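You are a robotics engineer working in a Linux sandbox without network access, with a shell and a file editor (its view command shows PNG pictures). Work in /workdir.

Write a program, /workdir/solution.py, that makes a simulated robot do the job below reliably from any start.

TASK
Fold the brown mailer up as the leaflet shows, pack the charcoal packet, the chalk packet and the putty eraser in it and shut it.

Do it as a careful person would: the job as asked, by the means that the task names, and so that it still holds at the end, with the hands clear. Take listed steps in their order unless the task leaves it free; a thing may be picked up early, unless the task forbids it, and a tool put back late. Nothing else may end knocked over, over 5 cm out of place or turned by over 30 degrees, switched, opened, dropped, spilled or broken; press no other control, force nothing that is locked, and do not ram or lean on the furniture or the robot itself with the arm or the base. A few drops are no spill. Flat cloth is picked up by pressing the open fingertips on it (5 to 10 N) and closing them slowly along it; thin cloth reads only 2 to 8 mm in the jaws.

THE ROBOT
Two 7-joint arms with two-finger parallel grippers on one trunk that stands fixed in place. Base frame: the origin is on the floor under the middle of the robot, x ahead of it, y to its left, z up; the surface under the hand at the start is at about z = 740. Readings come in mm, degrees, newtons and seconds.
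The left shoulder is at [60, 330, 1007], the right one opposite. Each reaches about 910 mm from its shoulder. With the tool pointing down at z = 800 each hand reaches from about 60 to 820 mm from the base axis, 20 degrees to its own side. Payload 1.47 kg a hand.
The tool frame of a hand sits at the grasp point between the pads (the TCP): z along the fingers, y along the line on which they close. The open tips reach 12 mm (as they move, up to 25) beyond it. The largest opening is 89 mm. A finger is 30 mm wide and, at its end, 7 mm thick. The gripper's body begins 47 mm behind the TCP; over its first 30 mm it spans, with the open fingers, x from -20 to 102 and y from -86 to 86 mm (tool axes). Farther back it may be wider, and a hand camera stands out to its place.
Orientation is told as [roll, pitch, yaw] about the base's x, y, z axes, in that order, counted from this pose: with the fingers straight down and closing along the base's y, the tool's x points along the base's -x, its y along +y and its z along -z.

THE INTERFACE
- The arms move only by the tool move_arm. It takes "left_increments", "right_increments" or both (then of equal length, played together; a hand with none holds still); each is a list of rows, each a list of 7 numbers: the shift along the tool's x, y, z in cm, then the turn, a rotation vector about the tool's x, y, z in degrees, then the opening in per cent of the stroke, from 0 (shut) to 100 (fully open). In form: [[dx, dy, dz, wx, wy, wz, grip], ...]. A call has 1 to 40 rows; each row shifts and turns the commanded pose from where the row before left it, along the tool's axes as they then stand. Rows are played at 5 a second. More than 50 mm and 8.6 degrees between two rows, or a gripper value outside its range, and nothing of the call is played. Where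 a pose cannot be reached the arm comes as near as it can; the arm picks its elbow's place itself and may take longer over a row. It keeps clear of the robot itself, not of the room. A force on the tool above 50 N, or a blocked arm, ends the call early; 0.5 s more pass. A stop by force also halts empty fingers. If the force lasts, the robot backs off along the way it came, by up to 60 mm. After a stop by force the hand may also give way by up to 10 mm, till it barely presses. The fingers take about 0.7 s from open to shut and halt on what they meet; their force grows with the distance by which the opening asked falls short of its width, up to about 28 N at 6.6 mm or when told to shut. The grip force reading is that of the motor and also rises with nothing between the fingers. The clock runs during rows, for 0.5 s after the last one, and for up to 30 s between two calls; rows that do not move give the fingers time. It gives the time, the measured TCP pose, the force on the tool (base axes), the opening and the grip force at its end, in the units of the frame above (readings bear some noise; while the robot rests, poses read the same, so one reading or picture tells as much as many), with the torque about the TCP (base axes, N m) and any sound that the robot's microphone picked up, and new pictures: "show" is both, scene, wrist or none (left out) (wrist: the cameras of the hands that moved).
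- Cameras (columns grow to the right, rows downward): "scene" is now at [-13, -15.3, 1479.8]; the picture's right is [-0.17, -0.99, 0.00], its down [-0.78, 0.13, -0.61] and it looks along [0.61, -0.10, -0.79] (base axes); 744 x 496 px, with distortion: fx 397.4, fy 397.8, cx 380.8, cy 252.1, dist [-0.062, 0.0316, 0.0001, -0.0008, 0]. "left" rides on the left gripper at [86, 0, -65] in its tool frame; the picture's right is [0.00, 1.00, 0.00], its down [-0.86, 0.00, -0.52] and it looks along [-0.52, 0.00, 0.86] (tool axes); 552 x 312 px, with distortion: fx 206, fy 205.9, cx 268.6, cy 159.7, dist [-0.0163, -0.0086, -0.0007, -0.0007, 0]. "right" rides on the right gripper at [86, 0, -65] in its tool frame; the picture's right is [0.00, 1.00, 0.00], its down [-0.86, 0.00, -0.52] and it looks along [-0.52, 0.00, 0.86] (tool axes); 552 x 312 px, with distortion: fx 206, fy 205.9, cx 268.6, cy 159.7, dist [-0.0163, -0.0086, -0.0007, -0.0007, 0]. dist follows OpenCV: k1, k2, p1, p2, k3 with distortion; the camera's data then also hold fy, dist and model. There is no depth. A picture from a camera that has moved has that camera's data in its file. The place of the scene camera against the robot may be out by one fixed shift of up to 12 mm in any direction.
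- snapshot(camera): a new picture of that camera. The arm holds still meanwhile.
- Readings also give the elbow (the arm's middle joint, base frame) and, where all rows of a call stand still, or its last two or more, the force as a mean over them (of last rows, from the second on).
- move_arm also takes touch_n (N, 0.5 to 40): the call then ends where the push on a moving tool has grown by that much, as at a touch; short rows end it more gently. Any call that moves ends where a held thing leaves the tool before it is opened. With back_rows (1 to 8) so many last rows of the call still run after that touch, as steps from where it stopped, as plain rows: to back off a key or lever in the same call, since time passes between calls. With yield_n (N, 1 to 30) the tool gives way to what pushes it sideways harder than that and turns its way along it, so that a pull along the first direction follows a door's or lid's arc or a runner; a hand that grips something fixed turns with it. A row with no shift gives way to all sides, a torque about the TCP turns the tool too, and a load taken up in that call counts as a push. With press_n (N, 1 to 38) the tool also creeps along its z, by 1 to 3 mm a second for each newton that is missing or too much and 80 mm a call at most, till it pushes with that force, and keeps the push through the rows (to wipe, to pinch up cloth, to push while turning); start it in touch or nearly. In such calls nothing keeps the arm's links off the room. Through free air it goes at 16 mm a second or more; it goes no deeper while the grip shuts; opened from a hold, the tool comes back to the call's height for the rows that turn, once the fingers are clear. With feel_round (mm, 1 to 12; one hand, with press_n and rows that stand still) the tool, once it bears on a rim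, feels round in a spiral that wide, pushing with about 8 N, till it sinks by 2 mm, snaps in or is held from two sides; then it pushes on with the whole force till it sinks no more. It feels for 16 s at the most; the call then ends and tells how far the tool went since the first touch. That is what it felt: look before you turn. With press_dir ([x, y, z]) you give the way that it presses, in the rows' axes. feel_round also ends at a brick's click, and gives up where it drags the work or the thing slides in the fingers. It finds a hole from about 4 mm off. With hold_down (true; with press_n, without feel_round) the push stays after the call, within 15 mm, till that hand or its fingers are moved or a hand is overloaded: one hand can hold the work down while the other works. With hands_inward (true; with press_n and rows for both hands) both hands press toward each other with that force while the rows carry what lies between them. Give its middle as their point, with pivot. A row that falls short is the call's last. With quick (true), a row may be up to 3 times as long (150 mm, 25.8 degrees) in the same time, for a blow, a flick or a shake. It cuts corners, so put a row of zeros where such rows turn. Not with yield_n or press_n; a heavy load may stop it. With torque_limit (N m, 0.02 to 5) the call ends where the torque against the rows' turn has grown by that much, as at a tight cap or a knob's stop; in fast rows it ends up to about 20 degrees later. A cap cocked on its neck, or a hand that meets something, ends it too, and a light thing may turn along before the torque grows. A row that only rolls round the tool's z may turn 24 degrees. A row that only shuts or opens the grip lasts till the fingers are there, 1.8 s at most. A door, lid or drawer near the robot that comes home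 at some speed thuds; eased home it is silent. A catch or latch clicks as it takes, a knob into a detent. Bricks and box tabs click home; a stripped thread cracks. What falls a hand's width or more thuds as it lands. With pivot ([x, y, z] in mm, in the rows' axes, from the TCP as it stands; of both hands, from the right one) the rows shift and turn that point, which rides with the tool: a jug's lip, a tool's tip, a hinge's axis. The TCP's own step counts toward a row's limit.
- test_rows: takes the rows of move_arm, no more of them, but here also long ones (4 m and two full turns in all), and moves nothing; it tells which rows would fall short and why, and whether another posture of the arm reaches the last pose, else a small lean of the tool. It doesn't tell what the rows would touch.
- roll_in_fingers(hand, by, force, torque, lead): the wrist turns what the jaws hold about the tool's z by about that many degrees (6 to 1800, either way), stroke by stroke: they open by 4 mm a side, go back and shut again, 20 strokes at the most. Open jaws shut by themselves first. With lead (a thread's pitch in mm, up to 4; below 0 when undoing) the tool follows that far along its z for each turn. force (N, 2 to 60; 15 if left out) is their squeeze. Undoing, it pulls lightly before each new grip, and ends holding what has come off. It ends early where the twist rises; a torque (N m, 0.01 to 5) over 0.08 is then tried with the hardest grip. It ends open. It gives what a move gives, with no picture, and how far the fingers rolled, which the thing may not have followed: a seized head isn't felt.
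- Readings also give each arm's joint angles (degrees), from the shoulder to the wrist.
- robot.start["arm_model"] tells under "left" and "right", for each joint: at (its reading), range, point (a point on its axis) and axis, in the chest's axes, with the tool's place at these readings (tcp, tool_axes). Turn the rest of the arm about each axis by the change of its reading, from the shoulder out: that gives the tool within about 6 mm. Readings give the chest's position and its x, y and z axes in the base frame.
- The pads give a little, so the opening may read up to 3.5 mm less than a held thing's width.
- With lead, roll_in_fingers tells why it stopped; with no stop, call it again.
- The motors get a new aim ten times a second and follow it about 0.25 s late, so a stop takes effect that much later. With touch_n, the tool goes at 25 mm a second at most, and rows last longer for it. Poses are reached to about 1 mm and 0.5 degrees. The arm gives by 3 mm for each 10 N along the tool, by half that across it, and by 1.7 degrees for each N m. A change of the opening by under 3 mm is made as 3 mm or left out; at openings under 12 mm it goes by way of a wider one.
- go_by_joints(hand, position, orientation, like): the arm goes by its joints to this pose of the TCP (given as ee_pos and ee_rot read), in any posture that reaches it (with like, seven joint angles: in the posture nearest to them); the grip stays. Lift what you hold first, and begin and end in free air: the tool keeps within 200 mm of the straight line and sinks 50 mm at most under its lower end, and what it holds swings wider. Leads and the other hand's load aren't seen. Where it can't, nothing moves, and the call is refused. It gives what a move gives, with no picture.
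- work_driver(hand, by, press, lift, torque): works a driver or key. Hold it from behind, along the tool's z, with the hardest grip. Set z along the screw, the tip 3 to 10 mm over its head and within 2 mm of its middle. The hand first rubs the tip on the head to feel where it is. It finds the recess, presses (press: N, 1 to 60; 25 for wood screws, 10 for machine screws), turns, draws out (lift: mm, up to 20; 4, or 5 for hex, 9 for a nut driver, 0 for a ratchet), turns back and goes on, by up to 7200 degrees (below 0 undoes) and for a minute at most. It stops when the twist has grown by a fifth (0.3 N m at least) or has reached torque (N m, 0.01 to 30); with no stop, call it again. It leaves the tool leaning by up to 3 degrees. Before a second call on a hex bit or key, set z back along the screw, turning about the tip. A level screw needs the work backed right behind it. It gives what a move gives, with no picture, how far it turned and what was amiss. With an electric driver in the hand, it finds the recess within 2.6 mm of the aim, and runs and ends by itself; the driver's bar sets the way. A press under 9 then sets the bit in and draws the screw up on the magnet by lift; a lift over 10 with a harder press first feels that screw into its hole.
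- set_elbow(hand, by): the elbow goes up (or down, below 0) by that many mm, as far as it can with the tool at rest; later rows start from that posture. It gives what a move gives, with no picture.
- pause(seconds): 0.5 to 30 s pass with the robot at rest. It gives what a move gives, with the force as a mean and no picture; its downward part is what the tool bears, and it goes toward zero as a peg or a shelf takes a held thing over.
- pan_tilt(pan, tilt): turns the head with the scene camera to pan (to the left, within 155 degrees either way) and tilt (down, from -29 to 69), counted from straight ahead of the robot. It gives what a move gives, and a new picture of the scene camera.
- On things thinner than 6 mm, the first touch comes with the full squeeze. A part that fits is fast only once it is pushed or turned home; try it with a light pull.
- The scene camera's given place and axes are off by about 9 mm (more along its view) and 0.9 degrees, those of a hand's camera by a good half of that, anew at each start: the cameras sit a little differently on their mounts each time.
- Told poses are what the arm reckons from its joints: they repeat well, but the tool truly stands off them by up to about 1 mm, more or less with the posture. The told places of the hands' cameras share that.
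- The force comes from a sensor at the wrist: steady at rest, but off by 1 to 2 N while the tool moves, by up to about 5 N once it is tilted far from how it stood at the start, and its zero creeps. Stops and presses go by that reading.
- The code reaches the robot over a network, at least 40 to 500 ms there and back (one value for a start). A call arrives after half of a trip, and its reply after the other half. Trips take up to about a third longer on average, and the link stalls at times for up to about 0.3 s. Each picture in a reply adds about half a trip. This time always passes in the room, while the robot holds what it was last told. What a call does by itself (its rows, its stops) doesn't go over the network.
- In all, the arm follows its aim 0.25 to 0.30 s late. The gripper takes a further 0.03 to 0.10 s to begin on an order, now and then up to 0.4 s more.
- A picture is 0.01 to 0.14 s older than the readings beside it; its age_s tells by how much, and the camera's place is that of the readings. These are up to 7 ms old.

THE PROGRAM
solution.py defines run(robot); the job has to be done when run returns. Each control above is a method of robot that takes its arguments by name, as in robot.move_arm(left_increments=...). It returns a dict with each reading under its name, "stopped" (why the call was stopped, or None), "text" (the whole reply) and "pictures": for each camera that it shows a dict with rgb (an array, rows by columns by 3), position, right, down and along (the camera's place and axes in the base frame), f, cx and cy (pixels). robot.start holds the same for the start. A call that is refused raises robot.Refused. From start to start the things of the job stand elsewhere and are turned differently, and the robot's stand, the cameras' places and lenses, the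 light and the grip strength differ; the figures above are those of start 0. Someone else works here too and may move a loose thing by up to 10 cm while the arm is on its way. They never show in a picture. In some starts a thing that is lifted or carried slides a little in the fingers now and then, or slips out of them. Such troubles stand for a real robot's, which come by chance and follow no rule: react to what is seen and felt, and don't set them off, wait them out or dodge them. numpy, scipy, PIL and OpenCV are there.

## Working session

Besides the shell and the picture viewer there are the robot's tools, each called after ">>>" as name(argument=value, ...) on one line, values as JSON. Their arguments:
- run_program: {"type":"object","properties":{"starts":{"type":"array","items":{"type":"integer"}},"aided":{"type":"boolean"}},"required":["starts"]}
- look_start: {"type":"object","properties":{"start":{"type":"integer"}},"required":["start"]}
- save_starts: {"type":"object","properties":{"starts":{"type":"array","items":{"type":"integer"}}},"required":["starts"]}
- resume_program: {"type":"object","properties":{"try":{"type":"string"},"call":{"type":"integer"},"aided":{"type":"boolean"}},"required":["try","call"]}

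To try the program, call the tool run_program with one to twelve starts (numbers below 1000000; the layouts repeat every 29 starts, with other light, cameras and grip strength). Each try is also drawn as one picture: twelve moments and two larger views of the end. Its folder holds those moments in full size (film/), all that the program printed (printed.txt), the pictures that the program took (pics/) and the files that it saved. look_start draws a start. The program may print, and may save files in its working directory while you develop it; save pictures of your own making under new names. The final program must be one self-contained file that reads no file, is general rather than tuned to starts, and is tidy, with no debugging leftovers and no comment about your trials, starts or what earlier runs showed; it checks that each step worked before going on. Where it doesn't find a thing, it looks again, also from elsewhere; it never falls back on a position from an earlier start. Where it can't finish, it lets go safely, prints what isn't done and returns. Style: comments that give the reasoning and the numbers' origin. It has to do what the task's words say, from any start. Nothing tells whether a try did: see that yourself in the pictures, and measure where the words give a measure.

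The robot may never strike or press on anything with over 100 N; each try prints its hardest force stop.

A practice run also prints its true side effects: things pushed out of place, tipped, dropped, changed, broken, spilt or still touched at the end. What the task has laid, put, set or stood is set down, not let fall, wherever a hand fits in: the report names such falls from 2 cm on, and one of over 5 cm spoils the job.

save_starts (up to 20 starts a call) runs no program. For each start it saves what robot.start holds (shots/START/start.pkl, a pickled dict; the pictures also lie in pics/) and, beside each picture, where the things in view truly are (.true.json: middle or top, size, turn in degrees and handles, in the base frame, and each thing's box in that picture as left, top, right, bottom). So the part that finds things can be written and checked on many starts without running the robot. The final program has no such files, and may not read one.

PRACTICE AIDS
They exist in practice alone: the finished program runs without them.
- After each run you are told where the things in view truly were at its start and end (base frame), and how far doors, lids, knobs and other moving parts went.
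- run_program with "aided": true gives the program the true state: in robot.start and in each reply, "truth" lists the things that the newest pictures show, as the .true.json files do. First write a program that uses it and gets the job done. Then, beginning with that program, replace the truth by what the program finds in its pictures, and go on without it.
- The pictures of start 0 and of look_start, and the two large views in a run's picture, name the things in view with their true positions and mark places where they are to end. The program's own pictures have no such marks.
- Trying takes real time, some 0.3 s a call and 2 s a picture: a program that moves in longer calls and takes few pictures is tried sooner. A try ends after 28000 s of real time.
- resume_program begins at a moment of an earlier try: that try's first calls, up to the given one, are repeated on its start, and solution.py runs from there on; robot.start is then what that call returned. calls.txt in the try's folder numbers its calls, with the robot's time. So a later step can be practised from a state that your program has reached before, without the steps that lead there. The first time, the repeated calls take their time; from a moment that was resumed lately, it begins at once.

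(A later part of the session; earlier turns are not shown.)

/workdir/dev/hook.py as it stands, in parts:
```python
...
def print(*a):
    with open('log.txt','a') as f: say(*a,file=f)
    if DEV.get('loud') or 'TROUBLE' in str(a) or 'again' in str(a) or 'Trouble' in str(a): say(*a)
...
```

```bash
cd /workdir; for r in runs/084_*; do echo $r; grep -E 'STRAIN|MOVED|refused|clearance|>' $r/log.txt | grep -v -i 'heard: click' | cut -c1-170; done | head -90
```

```text
runs/084_start14
[20] grip r 0 -> 0.0 23N
[23] grip l 0 -> 0.0 22N
[42] STRAIN r 14 swing < prepare < fold_front_wall < wrapped
      MOVED [-2.8 -6.7] 0.1
   >113 move stopped in row 2 (right hand): the held thing left the tool; the commanded pose is now the measured one
[117] grip r 0 -> 0.0 22N
      MOVED [-2.9 -6.6] -0.1
      MOVED [ 4.7 -2.5] -0.1
[189] grip l 0 -> 3.1 25N
[258] grip r 0 -> 9.6 28N
[259] grip l 0 -> 0.0 23N
[259] STRAIN l 11 swing < prepare < fold_side_wall < fold_left_end
[283] STRAIN r 30 <lambda> < pick_up < carry_in < pack_good
[299] grip r 47 -> 49.9 19N
[335] grip r 49 -> 51.5 10N
[383] grip r 39 -> 41.6 8N
[407] grip r 0 -> 9.6 28N
[413] grip l 0 -> 2.9 24N
[440] grip r 0 -> 9.6 28N
[441] grip l 0 -> 0.0 22N
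[470] grip l 0 -> 9.6 28N
[471] grip r 0 -> 0.0 23N
[471] STRAIN r 8 swing < prepare < fold_wing < wrapped
   >500 move stopped in row 25 (left hand): the held thing left the tool; the commanded pose is now the measured one
[513] grip l 0 -> 0.0 21N
runs/084_start16
[20] grip r 0 -> 0.0 20N
[23] grip l 0 -> 0.0 19N
      MOVED [-12.3   1.4] 1.0
[49] STRAIN r 12 swing < prepare < fold_front_wall < wrapped
      MOVED [-1.2 -6.6] 0.9
   >121 move stopped in row 2 (right hand): the held thing left the tool; the commanded pose is now the measured one
[125] grip r 0 -> 0.0 21N
      MOVED [ 6.  -2.6] -0.1
[177] grip l 0 -> 3.2 23N
[246] grip r 0 -> 9.6 26N
[247] grip l 0 -> 0.0 21N
[247] STRAIN l 12 swing < prepare < fold_side_wall < fold_left_end
[290] grip r 47 -> 50.0 18N
[310] STRAIN r 40 <lambda> < pick_up < carry_in < pack_good
[326] grip r 49 -> 52.0 7N
[346] STRAIN r 33 <lambda> < pick_up < carry_in < pack_good
[362] grip r 39 -> 41.6 7N
[386] grip r 0 -> 9.6 26N
[392] grip l 0 -> 2.8 23N
[419] grip r 0 -> 9.6 26N
[420] grip l 0 -> 0.0 21N
[449] grip l 0 -> 9.6 26N
[450] grip r 0 -> 0.0 21N
[450] STRAIN r 8 swing < prepare < fold_wing < wrapped
[491] grip l 0 -> 0.0 22N
runs/084_start18
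[20] grip r 0 -> 0.0 23N
[23] grip l 0 -> 0.0 22N
      MOVED [ 8.6 -5.7] -2.7
[49] STRAIN r 13 swing < prepare < fold_front_wall < wrapped
      MOVED [-1.3 -6.8] 0.4
   >121 move stopped in row 2 (right hand): the held thing left the tool; the commanded pose is now the measured one
[125] grip r 0 -> 0.0 20N
      MOVED [ 7.4 -3.3] -0.1
[196] grip l 0 -> 3.1 25N
   >248 move stopped in row 29 (right hand): the held thing left the tool; the commanded pose is now the measured one
[266] grip r 0 -> 9.8 28N
[267] grip l 0 -> 0.0 23N
[267] STRAIN l 10 swing < prepare < fold_side_wall < fold_left_end
[291] STRAIN r 171 <lambda> < pick_up < carry_in < pack_good
[307] grip r 47 -> 49.9 18N
[327] STRAIN r 28 <lambda> < pick_up < carry_in < pack_good
[343] grip r 49 -> 51.5 8N
[379] grip r 39 -> 41.7 7N
[403] grip r 0 -> 9.8 29N
[409] grip l 0 -> 3.1 24N
[436] grip r 0 -> 9.8 28N
[437] grip l 0 -> 0.0 23N
[466] grip l 0 -> 9.8 27N
[467] grip r 0 -> 0.0 23N
[508] grip l 0 -> 0.0 22N
runs/084_start19
[20] grip r 0 -> 0.0 19N
[23] grip l 0 -> 0.0 23N
      MOVED [10.1 -8.3] -0.8
[49] STRAIN r 10 swing < prepare < fold_front_wall < wrapped
      MOVED [-0.2 -6.8] 0.5
   >120 move stopped in row 3 (right hand): the held thing left the tool; the commanded pose is now the measured one
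[124] grip r 0 -> 0.0 23N
      MOVED [-13.    1.3] 2.4
[203] grip l 0 -> 3.2 25N
[275] grip r 0 -> 9.6 28N
[276] grip l 0 -> 0.0 23N
```

```bash
cd /workdir; ls *.png /tmp/*leaf* 2>/dev/null | head
```

```text
v.png
```

```bash
cd /workdir && python3 - <<'E'
import cv2,glob,numpy as np
f=sorted(glob.glob('runs/084_start4/pics/*scene.png'),key=lambda s:int(s.split('/')[-1].split('_')[0]))[0]
im=cv2.imread(f); print(f,im.shape)
c=im[20:180,280:490]; cv2.imwrite('/tmp/l.png',cv2.resize(c,None,fx=4,fy=4,interpolation=cv2.INTER_CUBIC))
E
```

```text
runs/084_start4/pics/000_scene.png (496, 744, 3)
```

View /tmp/l.png

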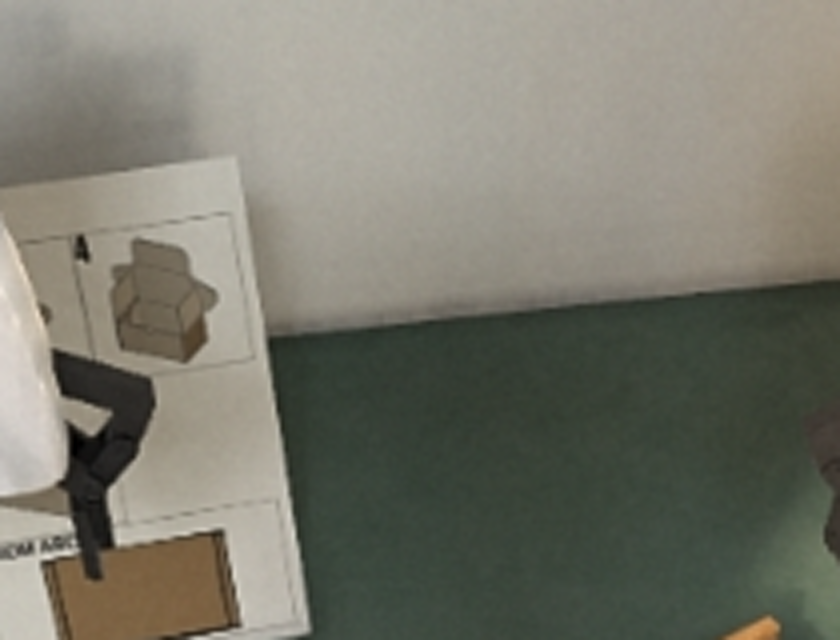

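>>> run_program(starts=[21,22,24,25,27,28,7,20], aided=true)

```text
start 21: the program ran to its end; ended at 1411 s after 671 calls; force stops 0; side effects: none; picture: runs/085_start21/film.png
truly, at the start (base frame, mm): brown mailer middle [482.0, 220.0, 741.0], turned -105.0 degrees; charcoal packet middle [572.0, -239.0, 757.0], turned 145.0 degrees; brown mailer inside top [485.0, 218.0, 743.0], turned -105.0 degrees; chalk packet middle [626.0, -171.0, 757.0], turned 142.0 degrees; putty eraser middle [676.0, -107.0, 757.0], turned 138.0 degrees; brown mailer front wall middle [397.0, 243.0, 741.0], turned to -0.0 degrees (shut 90.0, open 0.0); brown mailer left outer wall middle [516.0, 345.0, 741.0], turned to -0.0 degrees (shut 90.0, open 0.0); brown mailer back wall middle [567.0, 196.0, 741.0], turned to -0.0 degrees (shut 90.0, open 0.0); brown mailer left front ear middle [428.0, 351.0, 741.0], turned to -0.0 degrees (shut 90.0, open 0.0); brown mailer left back ear middle [595.0, 305.0, 741.0], turned to 0.0 degrees (shut 90.0, open 0.0); brown mailer left wall top middle [527.0, 383.0, 741.0], turned to 0.0 degrees (shut 90.0, open 0.0); brown mailer right front ear middle [368.0, 134.0, 741.0], turned to -0.0 degrees (shut 90.0, open 0.0); brown mailer right outer wall middle [447.0, 94.0, 741.0], turned to -0.0 degrees (shut 90.0, open 0.0); brown mailer right back ear middle [535.0, 88.0, 741.0], turned to 0.0 degrees (shut 90.0, open 0.0); brown mailer left inner wall middle [537.0, 421.0, 741.0], turned to 0.0 degrees (shut 90.0, open 0.0); brown mailer lid middle [650.0, 173.0, 741.0], turned to -0.0 degrees (shut 90.0, open 0.0)
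truly, at the end (base frame, mm): brown mailer right wall top middle [505.0, 84.0, 815.0], turned to 81.7 degrees (shut 90.0, open 0.0); brown mailer left wall top middle [441.0, 253.0, 815.0], turned to 84.6 degrees (shut 90.0, open 0.0); brown mailer right outer wall middle [506.0, 81.0, 778.0], turned to 89.7 degrees (shut 90.0, open 0.0); brown mailer right inner wall middle [503.0, 88.0, 780.0], turned to 97.7 degrees (shut 90.0, open 0.0); brown mailer left outer wall middle [439.0, 256.0, 778.0], turned to 89.6 degrees (shut 90.0, open 0.0); brown mailer left inner wall middle [442.0, 249.0, 780.0], turned to 94.8 degrees (shut 90.0, open 0.0); brown mailer lid middle [473.0, 169.0, 812.0], turned to 91.4 degrees (shut 90.0, open 0.0); brown mailer front wall middle [424.0, 150.0, 778.0], turned to 89.3 degrees (shut 90.0, open 0.0); goods board middle [624.0, -174.0, 750.0], turned 142.0 degrees
truly, parts that move: brown mailer front wall turns from 90 (shut) to 0 (open) degrees: -0 at the start, -0 to 134.1 on the way, 89.3 at the end; brown mailer left outer wall turns from 90 (shut) to 0 (open) degrees: -0 at the start, -0 to 90.3 on the way, 89.6 at the end; brown mailer back wall turns from 90 (shut) to 0 (open) degrees: -0 at the start, -0 to 91.1 on the way, 91 at the end; brown mailer left front ear turns from 90 (shut) to 0 (open) degrees: -0 at the start, -1.4 to 139.7 on the way, 89.5 at the end; brown mailer left back ear turns from 90 (shut) to 0 (open) degrees: 0 at the start, -1.2 to 137.1 on the way, 89.5 at the end; brown mailer left wall top turns from 90 (shut) to 0 (open) degrees: 0 at the start, -0.1 to 99.4 on the way, 84.6 at the end; brown mailer right front ear turns from 90 (shut) to 0 (open) degrees: -0 at the start, -1.4 to 144.9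 on the way, 89.5 at the end; brown mailer right outer wall turns from 90 (shut) to 0 (open) degrees: -0 at the start, -2 to 90.3 on the way, 89.7 at the end
[259] TROUBLE the right side wall does not lock @ fold_side_wall:1171 < fold_right_end:1214 r[84.1  2.2 23.7]F[ 0.1 -0.2  0.3] l[102.3   9.9   9. ]F[-0.3 -0.3  0.8] B86 F78 Ro3 Rt6 Rbe90 Rfe2 Lbe71 Lfe68 d[ 1.3 -1.5] -0.4
Trouble with the right end: the right side wall does not lock.
The putty eraser: a pose was out of reach. Trying again.
The putty eraser: a pose was out of reach. Trying again.
The putty eraser: a pose was out of reach. Trying again.
drag from [327.5  85.8  17. ] to [345.5  94.4]
[456] dragged tip[ 228.  -132.9  319.3] F[ 0.6 -0.  -0.1] chalk[ 1.9  2.1 11. ] y-89 t0 putty[349.6  86.8  17. ] y26 t0 charc[412.7 -66.9  17. ] y33 t0 box [ 0.7 -1.6]
ALL DONE

start 22: the program ran to its end; ended at 1091 s after 530 calls; force stops 0; side effects: none; picture: runs/085_start22/film.png
truly, at the start (base frame, mm): brown mailer middle [462.0, 188.0, 741.0], turned -93.0 degrees; charcoal packet middle [611.0, -342.0, 757.0], turned -134.0 degrees; brown mailer inside top [466.0, 187.0, 743.0], turned -93.0 degrees; chalk packet middle [552.0, -279.0, 757.0], turned -137.0 degrees; putty eraser middle [497.0, -219.0, 757.0], turned -141.0 degrees; brown mailer front wall middle [374.0, 192.0, 741.0], turned to -0.0 degrees (shut 90.0, open 0.0); brown mailer right front ear middle [370.0, 79.0, 741.0], turned to -0.0 degrees (shut 90.0, open 0.0); brown mailer right outer wall middle [456.0, 58.0, 741.0], turned to -0.0 degrees (shut 90.0, open 0.0); brown mailer back wall middle [550.0, 183.0, 741.0], turned to -0.0 degrees (shut 90.0, open 0.0); brown mailer left front ear middle [381.0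, 304.0, 741.0], turned to -0.0 degrees (shut 90.0, open 0.0); brown mailer right back ear middle [543.0, 71.0, 741.0], turned to 0.0 degrees (shut 90.0, open 0.0); brown mailer right wall top middle [454.0, 18.0, 741.0], turned to 0.0 degrees (shut 90.0, open 0.0); brown mailer left outer wall middle [468.0, 317.0, 741.0], turned to -0.0 degrees (shut 90.0, open 0.0); brown mailer left back ear middle [554.0, 296.0, 741.0], turned to 0.0 degrees (shut 90.0, open 0.0); brown mailer right inner wall middle [452.0, -21.0, 741.0], turned to 0.0 degrees (shut 90.0, open 0.0); brown mailer left wall top middle [470.0, 357.0, 741.0], turned to 0.0 degrees (shut 90.0, open 0.0)
truly, at the end (base frame, mm): brown mailer middle [435.0, 115.0, 741.0], turned -91.0 degrees; brown mailer right wall top middle [434.0, 25.0, 815.0], turned to 83.8 degrees (shut 90.0, open 0.0); brown mailer left wall top middle [436.0, 205.0, 815.0], turned to 88.9 degrees (shut 90.0, open 0.0); brown mailer right outer wall middle [434.0, 22.0, 778.0], turned to 89.7 degrees (shut 90.0, open 0.0); brown mailer left outer wall middle [436.0, 209.0, 778.0], turned to 89.6 degrees (shut 90.0, open 0.0); brown mailer left inner wall middle [436.0, 201.0, 779.0], turned to 90.5 degrees (shut 90.0, open 0.0); brown mailer lid middle [435.0, 115.0, 812.0], turned to 91.3 degrees (shut 90.0, open 0.0); goods board middle [555.0, -282.0, 750.0], turned -137.0 degrees; brown mailer front wall middle [383.0, 116.0, 778.0], turned to 89.3 degrees (shut 90.0, open 0.0); brown mailer back wall middle [486.0, 114.0, 778.0], turned to 91.0 degrees (shut 90.0, open 0.0)
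truly, parts that move: brown mailer front wall turns from 90 (shut) to 0 (open) degrees: -0 at the start, -0 to 133.8 on the way, 89.3 at the end; brown mailer right front ear turns from 90 (shut) to 0 (open) degrees: -0 at the start, -0 to 147.7 on the way, 89.5 at the end; brown mailer right outer wall turns from 90 (shut) to 0 (open) degrees: -0 at the start, -0 to 90.3 on the way, 89.7 at the end; brown mailer back wall turns from 90 (shut) to 0 (open) degrees: -0 at the start, -0 to 91.1 on the way, 91 at the end; brown mailer left front ear turns from 90 (shut) to 0 (open) degrees: -0 at the start, -0 to 138.8 on the way, 89.5 at the end; brown mailer right back ear turns from 90 (shut) to 0 (open) degrees: 0 at the start, -4.5 to 138.8 on the way, 89.5 at the end; brown mailer right wall top turns from 90 (shut) to 0 (open) degrees: 0 at the start, -0.3 to 96.7 on the way, 83.8 at the end; brown mailer left outer wall turns from 90 (shut) to 0 (open) degrees: -0 at the start, -0 to 90.2 on the way, 89.6 at the end
ALL DONE

start 24: the program ran to its end; ended at 984 s after 518 calls; force stops 0; side effects: none; picture: runs/085_start24/film.png
truly, at the start (base frame, mm): brown mailer middle [396.0, 29.0, 741.0], turned -105.0 degrees; charcoal packet middle [562.0, -385.0, 757.0], turned -158.0 degrees; brown mailer inside top [400.0, 28.0, 743.0], turned -105.0 degrees; chalk packet middle [534.0, -303.0, 757.0], turned -162.0 degrees; putty eraser middle [508.0, -226.0, 757.0], turned -165.0 degrees; brown mailer back wall middle [481.0, 6.0, 741.0], turned to -0.0 degrees (shut 90.0, open 0.0); brown mailer left back ear middle [508.0, 116.0, 741.0], turned to 0.0 degrees (shut 90.0, open 0.0); brown mailer lid middle [565.0, -16.0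, 741.0], turned to -0.0 degrees (shut 90.0, open 0.0); brown mailer left outer wall middle [429.0, 154.0, 741.0], turned to -0.0 degrees (shut 90.0, open 0.0); brown mailer left lid wing middle [591.0, 90.0, 741.0], turned to 0.0 degrees (shut 90.0, open 0.0); brown mailer right back ear middle [451.0, -102.0, 741.0], turned to 0.0 degrees (shut 90.0, open 0.0); brown mailer front wall middle [311.0, 51.0, 741.0], turned to -0.0 degrees (shut 90.0, open 0.0); brown mailer left wall top middle [439.0, 193.0, 741.0], turned to 0.0 degrees (shut 90.0, open 0.0); brown mailer right outer wall middle [363.0, -97.0, 741.0], turned to -0.0 degrees (shut 90.0, open 0.0); brown mailer left front ear middle [341.0, 160.0, 741.0], turned to -0.0 degrees (shut 90.0, open 0.0); brown mailer right lid wing middle [536.0, -121.0, 741.0], turned to 0.0 degrees (shut 90.0, open 0.0)
truly, at the end (base frame, mm): brown mailer right wall top middle [430.0, 23.0, 815.0], turned to 86.5 degrees (shut 90.0, open 0.0); brown mailer left wall top middle [435.0, 204.0, 815.0], turned to 86.8 degrees (shut 90.0, open 0.0); brown mailer right outer wall middle [430.0, 20.0, 778.0], turned to 89.6 degrees (shut 90.0, open 0.0); brown mailer left outer wall middle [435.0, 207.0, 778.0], turned to 89.6 degrees (shut 90.0, open 0.0); brown mailer left inner wall middle [435.0, 200.0, 779.0], turned to 92.7 degrees (shut 90.0, open 0.0); brown mailer lid middle [433.0, 113.0, 812.0], turned to 91.2 degrees (shut 90.0, open 0.0); goods board middle [535.0, -307.0, 750.0], turned -161.0 degrees; brown mailer front wall middle [380.0, 115.0, 778.0], turned to 89.3 degrees (shut 90.0, open 0.0); brown mailer back wall middle [483.0, 112.0, 778.0], turned to 91.0 degrees (shut 90.0, open 0.0)
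truly, parts that move: brown mailer back wall turns from 90 (shut) to 0 (open) degrees: -0 at the start, -0 to 91.1 on the way, 91 at the end; brown mailer left back ear turns from 90 (shut) to 0 (open) degrees: 0 at the start, -1.2 to 137.1 on the way, 89.5 at the end; brown mailer lid turns from 90 (shut) to 0 (open) degrees: -0 at the start, -2.7 to 91.5 on the way, 91.2 at the end; brown mailer left outer wall turns from 90 (shut) to 0 (open) degrees: -0 at the start, -0 to 90.2 on the way, 89.6 at the end; brown mailer left lid wing turns from 90 (shut) to 0 (open) degrees: 0 at the start, -5.1 to 156.9 on the way, 93.2 at the end; brown mailer right back ear turns from 90 (shut) to 0 (open) degrees: 0 at the start, -4.5 to 140.8 on the way, 89.5 at the end; brown mailer front wall turns from 90 (shut) to 0 (open) degrees: -0 at the start, -0 to 133.6 on the way, 89.3 at the end; brown mailer left wall top turns from 90 (shut) to 0 (open) degrees: 0 at the start, -0.1 to 99.3 on the way, 86.8 at the end
ALL DONE

start 25: the program ran to its end; ended at 944 s after 523 calls; force stops 0; side effects: none; picture: runs/085_start25/film.png
truly, at the start (base frame, mm): brown mailer middle [437.0, 282.0, 741.0], turned -56.0 degrees; charcoal packet middle [633.0, -224.0, 757.0], turned -134.0 degrees; brown mailer inside top [440.0, 284.0, 743.0], turned -56.0 degrees; chalk packet middle [575.0, -161.0, 757.0], turned -138.0 degrees; putty eraser middle [520.0, -100.0, 757.0], turned -141.0 degrees; brown mailer front wall middle [364.0, 233.0, 741.0], turned to -0.0 degrees (shut 90.0, open 0.0); goods board middle [578.0, -164.0, 750.0], turned -138.0 degrees; brown mailer left front ear middle [302.0, 328.0, 741.0], turned to -0.0 degrees (shut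 90.0, open 0.0); brown mailer right front ear middle [427.0, 140.0, 741.0], turned to -0.0 degrees (shut 90.0, open 0.0); brown mailer left outer wall middle [365.0, 390.0, 741.0], turned to -0.0 degrees (shut 90.0, open 0.0); brown mailer back wall middle [510.0, 331.0, 741.0], turned to -0.0 degrees (shut 90.0, open 0.0); brown mailer right outer wall middle [509.0, 173.0, 741.0], turned to -0.0 degrees (shut 90.0, open 0.0); brown mailer left wall top middle [343.0, 423.0, 741.0], turned to 0.0 degrees (shut 90.0, open 0.0); brown mailer left back ear middle [446.0, 423.0, 741.0], turned to 0.0 degrees (shut 90.0, open 0.0); brown mailer right wall top middle [531.0, 140.0, 741.0], turned to 0.0 degrees (shut 90.0, open 0.0); brown mailer right back ear middle [571.0, 236.0, 741.0], turned to 0.0 degrees (shut 90.0, open 0.0)
truly, at the end (base frame, mm): brown mailer right wall top middle [435.0, 110.0, 815.0], turned to 84.4 degrees (shut 90.0, open 0.0); brown mailer left wall top middle [428.0, 290.0, 814.0], turned to 92.9 degrees (shut 90.0, open 0.0); brown mailer right outer wall middle [435.0, 107.0, 778.0], turned to 89.7 degrees (shut 90.0, open 0.0); brown mailer right lid wing middle [437.0, 120.0, 786.0], turned to 94.1 degrees (shut 90.0, open 0.0); brown mailer left outer wall middle [428.0, 293.0, 778.0], turned to 89.6 degrees (shut 90.0, open 0.0); brown mailer left inner wall middle [428.0, 286.0, 779.0], turned to 86.5 degrees (shut 90.0, open 0.0); brown mailer lid middle [432.0, 200.0, 812.0], turned to 91.4 degrees (shut 90.0, open 0.0); goods board middle [578.0, -164.0, 750.0], turned -138.0 degrees; brown mailer front wall middle [380.0, 198.0, 778.0], turned to 89.3 degrees (shut 90.0, open 0.0)
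truly, parts that move: brown mailer front wall turns from 90 (shut) to 0 (open) degrees: -0 at the start, -0 to 133.2 on the way, 89.3 at the end; brown mailer left front ear turns from 90 (shut) to 0 (open) degrees: -0 at the start, -0 to 140.3 on the way, 89.5 at the end; brown mailer right front ear turns from 90 (shut) to 0 (open) degrees: -0 at the start, -0 to 149 on the way, 89.5 at the end; brown mailer left outer wall turns from 90 (shut) to 0 (open) degrees: -0 at the start, -0 to 90 on the way, 89.6 at the end; brown mailer back wall turns from 90 (shut) to 0 (open) degrees: -0 at the start, -0 to 91.1 on the way, 91 at the end; brown mailer right outer wall turns from 90 (shut) to 0 (open) degrees: -0 at the start, -0 to 90.3 on the way, 89.7 at the end; brown mailer left wall top turns from 90 (shut) to 0 (open) degrees: 0 at the start, -0.1 to 99 on the way, 92.9 at the end; brown mailer left back ear turns from 90 (shut) to 0 (open) degrees: 0 at the start, -1.1 to 135.4 on the way, 89.5 at the end
ALL DONE

start 27: the program ran to its end; ended at 984 s after 517 calls; force stops 0; side effects: none; picture: runs/085_start27/film.png
truly, at the start (base frame, mm): brown mailer middle [489.0, 147.0, 741.0], turned -90.0 degrees; charcoal packet middle [591.0, -275.0, 757.0], turned -101.0 degrees; brown mailer inside top [493.0, 147.0, 743.0], turned -90.0 degrees; chalk packet middle [507.0, -254.0, 757.0], turned -104.0 degrees; putty eraser middle [428.0, -234.0, 757.0], turned -107.0 degrees; brown mailer back wall middle [577.0, 147.0, 741.0], turned to -0.0 degrees (shut 90.0, open 0.0); brown mailer left back ear middle [575.0, 260.0, 741.0], turned to 0.0 degrees (shut 90.0, open 0.0); brown mailer left outer wall middle [489.0,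 277.0, 741.0], turned to -0.0 degrees (shut 90.0, open 0.0); brown mailer lid middle [663.0, 147.0, 741.0], turned to -0.0 degrees (shut 90.0, open 0.0); brown mailer left lid wing middle [662.0, 256.0, 741.0], turned to 0.0 degrees (shut 90.0, open 0.0); brown mailer left wall top middle [489.0, 317.0, 741.0], turned to 0.0 degrees (shut 90.0, open 0.0); brown mailer front wall middle [401.0, 147.0, 741.0], turned to -0.0 degrees (shut 90.0, open 0.0); brown mailer right back ear middle [575.0, 35.0, 741.0], turned to 0.0 degrees (shut 90.0, open 0.0); brown mailer left front ear middle [402.0, 260.0, 741.0], turned to -0.0 degrees (shut 90.0, open 0.0); brown mailer right outer wall middle [488.0, 17.0, 741.0], turned to -0.0 degrees (shut 90.0, open 0.0); brown mailer left inner wall middle [489.0, 356.0, 741.0], turned to 0.0 degrees (shut 90.0, open 0.0)
truly, at the end (base frame, mm): brown mailer middle [438.0, 118.0, 741.0], turned -90.0 degrees; brown mailer right wall top middle [438.0, 28.0, 815.0], turned to 84.8 degrees (shut 90.0, open 0.0); brown mailer left wall top middle [439.0, 208.0, 815.0], turned to 87.5 degrees (shut 90.0, open 0.0); brown mailer right outer wall middle [438.0, 25.0, 778.0], turned to 89.6 degrees (shut 90.0, open 0.0); brown mailer left outer wall middle [439.0, 212.0, 778.0], turned to 89.6 degrees (shut 90.0, open 0.0); brown mailer left inner wall middle [439.0, 205.0, 779.0], turned to 91.9 degrees (shut 90.0, open 0.0); goods board middle [511.0, -255.0, 750.0], turned -104.0 degrees; brown mailer lid middle [439.0, 118.0, 812.0], turned to 91.4 degrees (shut 90.0, open 0.0); brown mailer front wall middle [386.0, 118.0, 778.0], turned to 89.3 degrees (shut 90.0, open 0.0); brown mailer back wall middle [489.0, 118.0, 778.0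], turned to 91.0 degrees (shut 90.0, open 0.0)
truly, parts that move: brown mailer back wall turns from 90 (shut) to 0 (open) degrees: -0 at the start, -0 to 91.1 on the way, 91 at the end; brown mailer left back ear turns from 90 (shut) to 0 (open) degrees: 0 at the start, -1.3 to 139.4 on the way, 89.5 at the end; brown mailer left outer wall turns from 90 (shut) to 0 (open) degrees: -0 at the start, -0 to 90.3 on the way, 89.6 at the end; brown mailer lid turns from 90 (shut) to 0 (open) degrees: -0 at the start, -3.5 to 91.5 on the way, 91.4 at the end; brown mailer left lid wing turns from 90 (shut) to 0 (open) degrees: 0 at the start, -6.4 to 160.5 on the way, 95.8 at the end; brown mailer left wall top turns from 90 (shut) to 0 (open) degrees: 0 at the start, -0.1 to 99.4 on the way, 87.5 at the end; brown mailer front wall turns from 90 (shut) to 0 (open) degrees: -0 at the start, -0 to 133.7 on the way, 89.3 at the end; brown mailer right back ear turns from 90 (shut) to 0 (open) degrees: 0 at the start, -3.7 to 140.1 on the way, 89.5 at the end
ALL DONE

start 28: the program ran to its end; ended at 1533 s after 852 calls; force stops 0; side effects: none; picture: runs/085_start28/film.png
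truly, at the start (base frame, mm): brown mailer middle [435.0, 245.0, 741.0], turned -113.0 degrees; charcoal packet middle [540.0, -259.0, 757.0], turned 116.0 degrees; brown mailer inside top [439.0, 243.0, 743.0], turned -113.0 degrees; chalk packet middle [619.0, -226.0, 757.0], turned 113.0 degrees; putty eraser middle [695.0, -194.0, 757.0], turned 109.0 degrees; goods board middle [615.0, -228.0, 750.0], turned 113.0 degrees; brown mailer right outer wall middle [385.0, 125.0, 741.0], turned to -0.0 degrees (shut 90.0, open 0.0); brown mailer right wall top middle [369.0, 88.0, 741.0], turned to 0.0 degrees (shut 90.0, open 0.0); brown mailer right front ear middle [312.0, 174.0, 741.0], turned to -0.0 degrees (shut 90.0, open 0.0); brown mailer right inner wall middle [354.0, 52.0, 741.0], turned to 0.0 degrees (shut 90.0, open 0.0); brown mailer right back ear middle [471.0, 107.0, 741.0], turned to 0.0 degrees (shut 90.0, open 0.0); brown mailer front wall middle [354.0, 279.0, 741.0], turned to -0.0 degrees (shut 90.0, open 0.0); brown mailer back wall middle [516.0, 211.0, 741.0], turned to -0.0 degrees (shut 90.0, open 0.0); brown mailer right lid wing middle [553.0, 77.0, 741.0], turned to 0.0 degrees (shut 90.0, open 0.0); brown mailer lid middle [596.0, 177.0, 741.0], turned to -0.0 degrees (shut 90.0, open 0.0); brown mailer left front ear middle [399.0, 382.0, 741.0], turned to -0.0 degrees (shut 90.0, open 0.0)
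truly, at the end (base frame, mm): brown mailer middle [442.0, 115.0, 741.0], turned -89.0 degrees; brown mailer right wall top middle [444.0, 25.0, 815.0], turned to 85.9 degrees (shut 90.0, open 0.0); brown mailer left wall top middle [441.0, 205.0, 815.0], turned to 87.7 degrees (shut 90.0, open 0.0); brown mailer right outer wall middle [444.0, 21.0, 778.0], turned to 89.6 degrees (shut 90.0, open 0.0); brown mailer left outer wall middle [441.0, 208.0, 778.0], turned to 89.6 degrees (shut 90.0, open 0.0); brown mailer left inner wall middle [441.0, 201.0, 779.0], turned to 91.7 degrees (shut 90.0, open 0.0); brown mailer lid middle [443.0, 115.0, 812.0], turned to 91.4 degrees (shut 90.0, open 0.0); brown mailer front wall middle [391.0, 114.0, 778.0], turned to 89.3 degrees (shut 90.0, open 0.0); goods board middle [615.0, -228.0, 750.0], turned 113.0 degrees; brown mailer back wall middle [493.0, 116.0, 778.0], turned to 91.0 degrees (shut 90.0, open 0.0)
truly, parts that move: brown mailer right outer wall turns from 90 (shut) to 0 (open) degrees: -0 at the start, -0 to 90.3 on the way, 89.6 at the end; brown mailer right wall top turns from 90 (shut) to 0 (open) degrees: 0 at the start, -0.4 to 96.9 on the way, 85.9 at the end; brown mailer right front ear turns from 90 (shut) to 0 (open) degrees: -0 at the start, -0.1 to 150.2 on the way, 89.5 at the end; brown mailer right inner wall turns from 90 (shut) to 0 (open) degrees: 0 at the start, 0 to 102.2 on the way, 93.5 at the end; brown mailer right back ear turns from 90 (shut) to 0 (open) degrees: 0 at the start, -1.1 to 140.7 on the way, 89.5 at the end; brown mailer front wall turns from 90 (shut) to 0 (open) degrees: -0 at the start, -0 to 134.2 on the way, 89.3 at the end; brown mailer back wall turns from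 90 (shut) to 0 (open) degrees: -0 at the start, -0 to 91.1 on the way, 91 at the end; brown mailer right lid wing turns from 90 (shut) to 0 (open) degrees: 0 at the start, 0 to 161.4 on the way, 96.4 at the end
The putty eraser: a pose was out of reach. Trying again.
The putty eraser: a pose was out of reach. Trying again.
The putty eraser: a pose was out of reach. Trying again.
drag from [315.7 247.   17. ] to [296.7 240.7]
[418] dragged tip[260.1 -42.7 321.4] F[ 0.2  0.8 -0.4] chalk[ 1.3  1.7 11. ] y-89 t0 putty[298.6 239.1  17. ] y20 t0 charc[378.8  90.6  17. ] y26 t0 box [-0.2  0. ]
The putty eraser: a pose was out of reach. Trying again.
The putty eraser: a pose was out of reach. Trying again.
drag from [300.  241.4  17. ] to [318.8 248.2]
[468] dragged tip[261.  -43.6 319.9] F[ 0.6  0.7 -1.1] chalk[ 1.3  1.7 11. ] y-89 t0 putty[317.7 248.   17. ] y19 t0 charc[378.8  90.6  17. ] y26 t0 box [-0.1  0.2]
The putty eraser: a pose was out of reach. Trying again.
The putty eraser: a pose was out of reach. Trying again.
[503] TROUBLE it is not in its place in the box @ pack_good:1561 r[260.1 -42.6 320.4]F[ 0.9  0.5 -0.4] l[260.9 -37.  319.4]F[ 0.  -0.3  0.1] Ro90 Rt86 Ri94 Lo90 Lt88 Li91 Lfe90 d[-0.1  0.1] -0.4
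Trouble with packing the putty eraser: it is not in its place in the box.
The putty eraser: a pose was out of reach. Trying again.
The putty eraser: a pose was out of reach. Trying again.
The putty eraser: a pose was out of reach. Trying again.
drag from [318.5 248.9  17. ] to [337.6 255. ]
[599] dragged tip[260.3 -43.9 319.6] F[ 0.5  0.6 -0.7] chalk[ 1.3  1.7 11. ] y-89 t0 putty[338.7 252.9  17. ] y19 t0 charc[378.8  90.6  17. ] y26 t0 box [-0.3  0.2]
The putty eraser: a pose was out of reach. Trying again.
The putty eraser: a pose was out of reach. Trying again.
drag from [338.8 253.7  17. ] to [357.7 260.3]
[649] dragged tip[259.8 -44.5 318.4] F[ 0.8  0.4 -1.2] chalk[ 1.3  1.7 11. ] y-89 t0 putty[357.7 260.8  17. ] y18 t0 charc[378.8  90.6  17. ] y26 t0 box [-0.3  0.2]
ALL DONE

start 7: the program ran to its end; ended at 160 s after 85 calls; force stops 0; side effects: none; picture: runs/085_start7/film.png
truly, at the start (base frame, mm): brown mailer middle [299.0, 194.0, 741.0], turned -82.0 degrees; charcoal packet middle [462.0, -105.0, 757.0], turned 15.0 degrees; brown mailer inside top [303.0, 195.0, 743.0], turned -82.0 degrees; chalk packet middle [480.0, -189.0, 757.0], turned 12.0 degrees; putty eraser middle [497.0, -269.0, 757.0], turned 9.0 degrees; brown mailer lid middle [472.0, 219.0, 741.0], turned to -0.0 degrees (shut 90.0, open 0.0); brown mailer left lid wing middle [455.0, 326.0, 741.0], turned to 0.0 degrees (shut 90.0, open 0.0); goods board middle [479.0, -185.0, 750.0], turned 12.0 degrees; brown mailer tuck flap middle [554.0, 231.0, 741.0], turned to -0.0 degrees (shut 90.0, open 0.0); brown mailer back wall middle [386.0, 207.0, 741.0], turned to -0.0 degrees (shut 90.0, open 0.0); brown mailer left back ear middle [369.0, 318.0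, 741.0], turned to 0.0 degrees (shut 90.0, open 0.0); brown mailer right lid wing middle [486.0, 111.0, 741.0], turned to 0.0 degrees (shut 90.0, open 0.0); brown mailer right back ear middle [401.0, 95.0, 741.0], turned to 0.0 degrees (shut 90.0, open 0.0); brown mailer left outer wall middle [281.0, 323.0, 741.0], turned to -0.0 degrees (shut 90.0, open 0.0); brown mailer left wall top middle [275.0, 362.0, 741.0], turned to 0.0 degrees (shut 90.0, open 0.0); mailer leaflet middle [759.0, 194.0, 873.0], turned -88.0 degrees
truly, at the end (base frame, mm): brown mailer middle [333.0, 191.0, 741.0], turned -84.0 degrees; charcoal packet middle [462.0, -105.0, 757.0], turned 15.0 degrees; brown mailer inside top [337.0, 192.0, 743.0], turned -84.0 degrees; chalk packet middle [480.0, -189.0, 757.0], turned 12.0 degrees; putty eraser middle [497.0, -269.0, 757.0], turned 9.0 degrees; brown mailer right inner wall middle [354.0, -17.0, 742.0], turned to 0.0 degrees (shut 90.0, open 0.0); brown mailer left inner wall middle [312.0, 399.0, 742.0], turned to 0.0 degrees (shut 90.0, open 0.0); brown mailer right wall top middle [350.0, 22.0, 742.0], turned to 0.1 degrees (shut 90.0, open 0.0); brown mailer left wall top middle [316.0, 360.0, 742.0], turned to 0.2 degrees (shut 90.0, open 0.0); brown mailer right outer wall middle [346.0, 62.0, 742.0], turned to 0.0 degrees (shut 90.0, open 0.0); goods board middle [479.0, -185.0, 750.0], turned 12.0 degrees; brown mailer left back ear middle [408.0, 312.0, 742.0], turned to 0.0 degrees (shut 90.0, open 0.0); brown mailer left outer wall middle [320.0, 321.0, 741.0], turned to -0.0 degrees (shut 90.0, open 0.0); brown mailer right back ear middle [430.0, 88.0, 742.0], turned to 0.0 degrees (shut 90.0, open 0.0); brown mailer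 left lid wing middle [495.0, 317.0, 742.0], turned to 0.0 degrees (shut 90.0, open 0.0); brown mailer right front ear middle [258.0, 70.0, 742.0], turned to 0.0 degrees (shut 90.0, open 0.0)
truly, parts that move: brown mailer lid turns from 90 (shut) to 0 (open) degrees: -0 at the start, -0 to -0 on the way, -0 at the end; brown mailer left lid wing turns from 90 (shut) to 0 (open) degrees: 0 at the start, 0 to 0 on the way, 0 at the end; brown mailer tuck flap turns from 90 (shut) to 0 (open) degrees: -0 at the start, -0 to -0 on the way, -0 at the end; brown mailer back wall turns from 90 (shut) to 0 (open) degrees: -0 at the start, -0 to -0 on the way, 0 at the end; brown mailer left back ear turns from 90 (shut) to 0 (open) degrees: 0 at the start, 0 to 0 on the way, 0 at the end; brown mailer right lid wing turns from 90 (shut) to 0 (open) degrees: 0 at the start, 0 to 0 on the way, 0 at the end; brown mailer right back ear turns from 90 (shut) to 0 (open) degrees: 0 at the start, 0 to 0 on the way, 0 at the end; brown mailer left outer wall turns from 90 (shut) to 0 (open) degrees: -0 at the start, -0 to -0 on the way, -0 at the end
[53] TROUBLE the right arm finds no posture for its next stroke @ swing:622 < swing:1832 < prepare:630 < fold_front_wall:994 r[263.4  20.1 319.7]F[-0.2  0.1 -0.1] l[253.7  72.4 320.3]F[-0.3  0.8 -0.3]  d[-0.3 -0.8] -0.3
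Trouble with the front wall: the right arm finds no posture for its next stroke.
[68] TROUBLE the right arm finds no posture for its next stroke @ swing:622 < swing:1832 < prepare:630 < fold_front_wall:994 r[263.1  18.9 319.6]F[ 0.1 -0.   0.1] l[253.7  72.4 320.3]F[-0.1  0.8 -0.1]  d[-0.3 -0.8] -0.3
Trouble with the front wall: the right arm finds no posture for its next stroke.
[83] TROUBLE the right arm finds no posture for its next stroke @ swing:622 < swing:1832 < prepare:630 < fold_front_wall:994 r[264.2  19.  320. ]F[-0.  -0.1 -0.2] l[253.8  72.3 320.3]F[-0.3  0.6 -0.2]  d[-0.3 -0.8] -0.3
Trouble with the front wall: the right arm finds no posture for its next stroke.
GAVE UP front

start 20: the program ran to its end; ended at 1100 s after 527 calls; force stops 0; side effects: none; picture: runs/085_start20/film.png
truly, at the start (base frame, mm): brown mailer middle [491.0, 218.0, 741.0], turned -146.0 degrees; charcoal packet middle [632.0, -206.0, 757.0], turned -104.0 degrees; brown mailer inside top [493.0, 214.0, 743.0], turned -146.0 degrees; chalk packet middle [550.0, -180.0, 757.0], turned -108.0 degrees; putty eraser middle [472.0, -155.0, 757.0], turned -111.0 degrees; brown mailer front wall middle [442.0, 290.0, 741.0], turned to 0.0 degrees (shut 90.0, open 0.0); brown mailer back wall middle [540.0, 144.0, 741.0], turned to -0.0 degrees (shut 90.0, open 0.0); brown mailer right outer wall middle [383.0, 145.0, 741.0], turned to -0.0 degrees (shut 90.0, open 0.0); brown mailer left outer wall middle [599.0, 290.0, 741.0], turned to -0.0 degrees (shut 90.0, open 0.0); brown mailer right front ear middle [349.0, 227.0, 741.0], turned to -0.0 degrees (shut 90.0, open 0.0); brown mailer left front ear middle [536.0, 352.0, 741.0], turned to -0.0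 degrees (shut 90.0, open 0.0); goods board middle [554.0, -181.0, 750.0], turned -108.0 degrees; brown mailer right back ear middle [446.0, 83.0, 741.0], turned to 0.0 degrees (shut 90.0, open 0.0); brown mailer left back ear middle [633.0, 209.0, 741.0], turned to 0.0 degrees (shut 90.0, open 0.0); brown mailer right wall top middle [350.0, 123.0, 741.0], turned to 0.0 degrees (shut 90.0, open 0.0); brown mailer left wall top middle [632.0, 312.0, 741.0], turned to 0.0 degrees (shut 90.0, open 0.0)
truly, at the end (base frame, mm): brown mailer right wall top middle [433.0, 105.0, 815.0], turned to 83.4 degrees (shut 90.0, open 0.0); brown mailer left wall top middle [427.0, 285.0, 815.0], turned to 86.1 degrees (shut 90.0, open 0.0); brown mailer right outer wall middle [433.0, 101.0, 778.0], turned to 89.7 degrees (shut 90.0, open 0.0); brown mailer right lid wing middle [435.0, 115.0, 786.0], turned to 95.1 degrees (shut 90.0, open 0.0); brown mailer left outer wall middle [427.0, 288.0, 778.0], turned to 89.6 degrees (shut 90.0, open 0.0); brown mailer left inner wall middle [427.0, 281.0, 779.0], turned to 93.3 degrees (shut 90.0, open 0.0); brown mailer lid middle [430.0, 195.0, 812.0], turned to 91.4 degrees (shut 90.0, open 0.0); goods board middle [554.0, -181.0, 750.0], turned -108.0 degrees; brown mailer front wall middle [378.0, 193.0, 778.0], turned to 89.3 degrees (shut 90.0, open 0.0); brown mailer back wall middle [481.0, 196.0, 778.0], turned to 91.0 degrees (shut 90.0, open 0.0)
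truly, parts that move: brown mailer front wall turns from 90 (shut) to 0 (open) degrees: 0 at the start, 0 to 134.9 on the way, 89.3 at the end; brown mailer back wall turns from 90 (shut) to 0 (open) degrees: -0 at the start, -0 to 91.1 on the way, 91 at the end; brown mailer right outer wall turns from 90 (shut) to 0 (open) degrees: -0 at the start, -0 to 90.3 on the way, 89.7 at the end; brown mailer left outer wall turns from 90 (shut) to 0 (open) degrees: -0 at the start, -0 to 90.3 on the way, 89.6 at the end; brown mailer right front ear turns from 90 (shut) to 0 (open) degrees: -0 at the start, -1 to 146.4 on the way, 89.5 at the end; brown mailer left front ear turns from 90 (shut) to 0 (open) degrees: -0 at the start, -1 to 140 on the way, 89.5 at the end; brown mailer right back ear turns from 90 (shut) to 0 (open) degrees: 0 at the start, -1.3 to 141.4 on the way, 89.5 at the end; brown mailer left back ear turns from 90 (shut) to 0 (open) degrees: 0 at the start, -0.3 to 137.5 on the way, 89.5 at the end
ALL DONE
```

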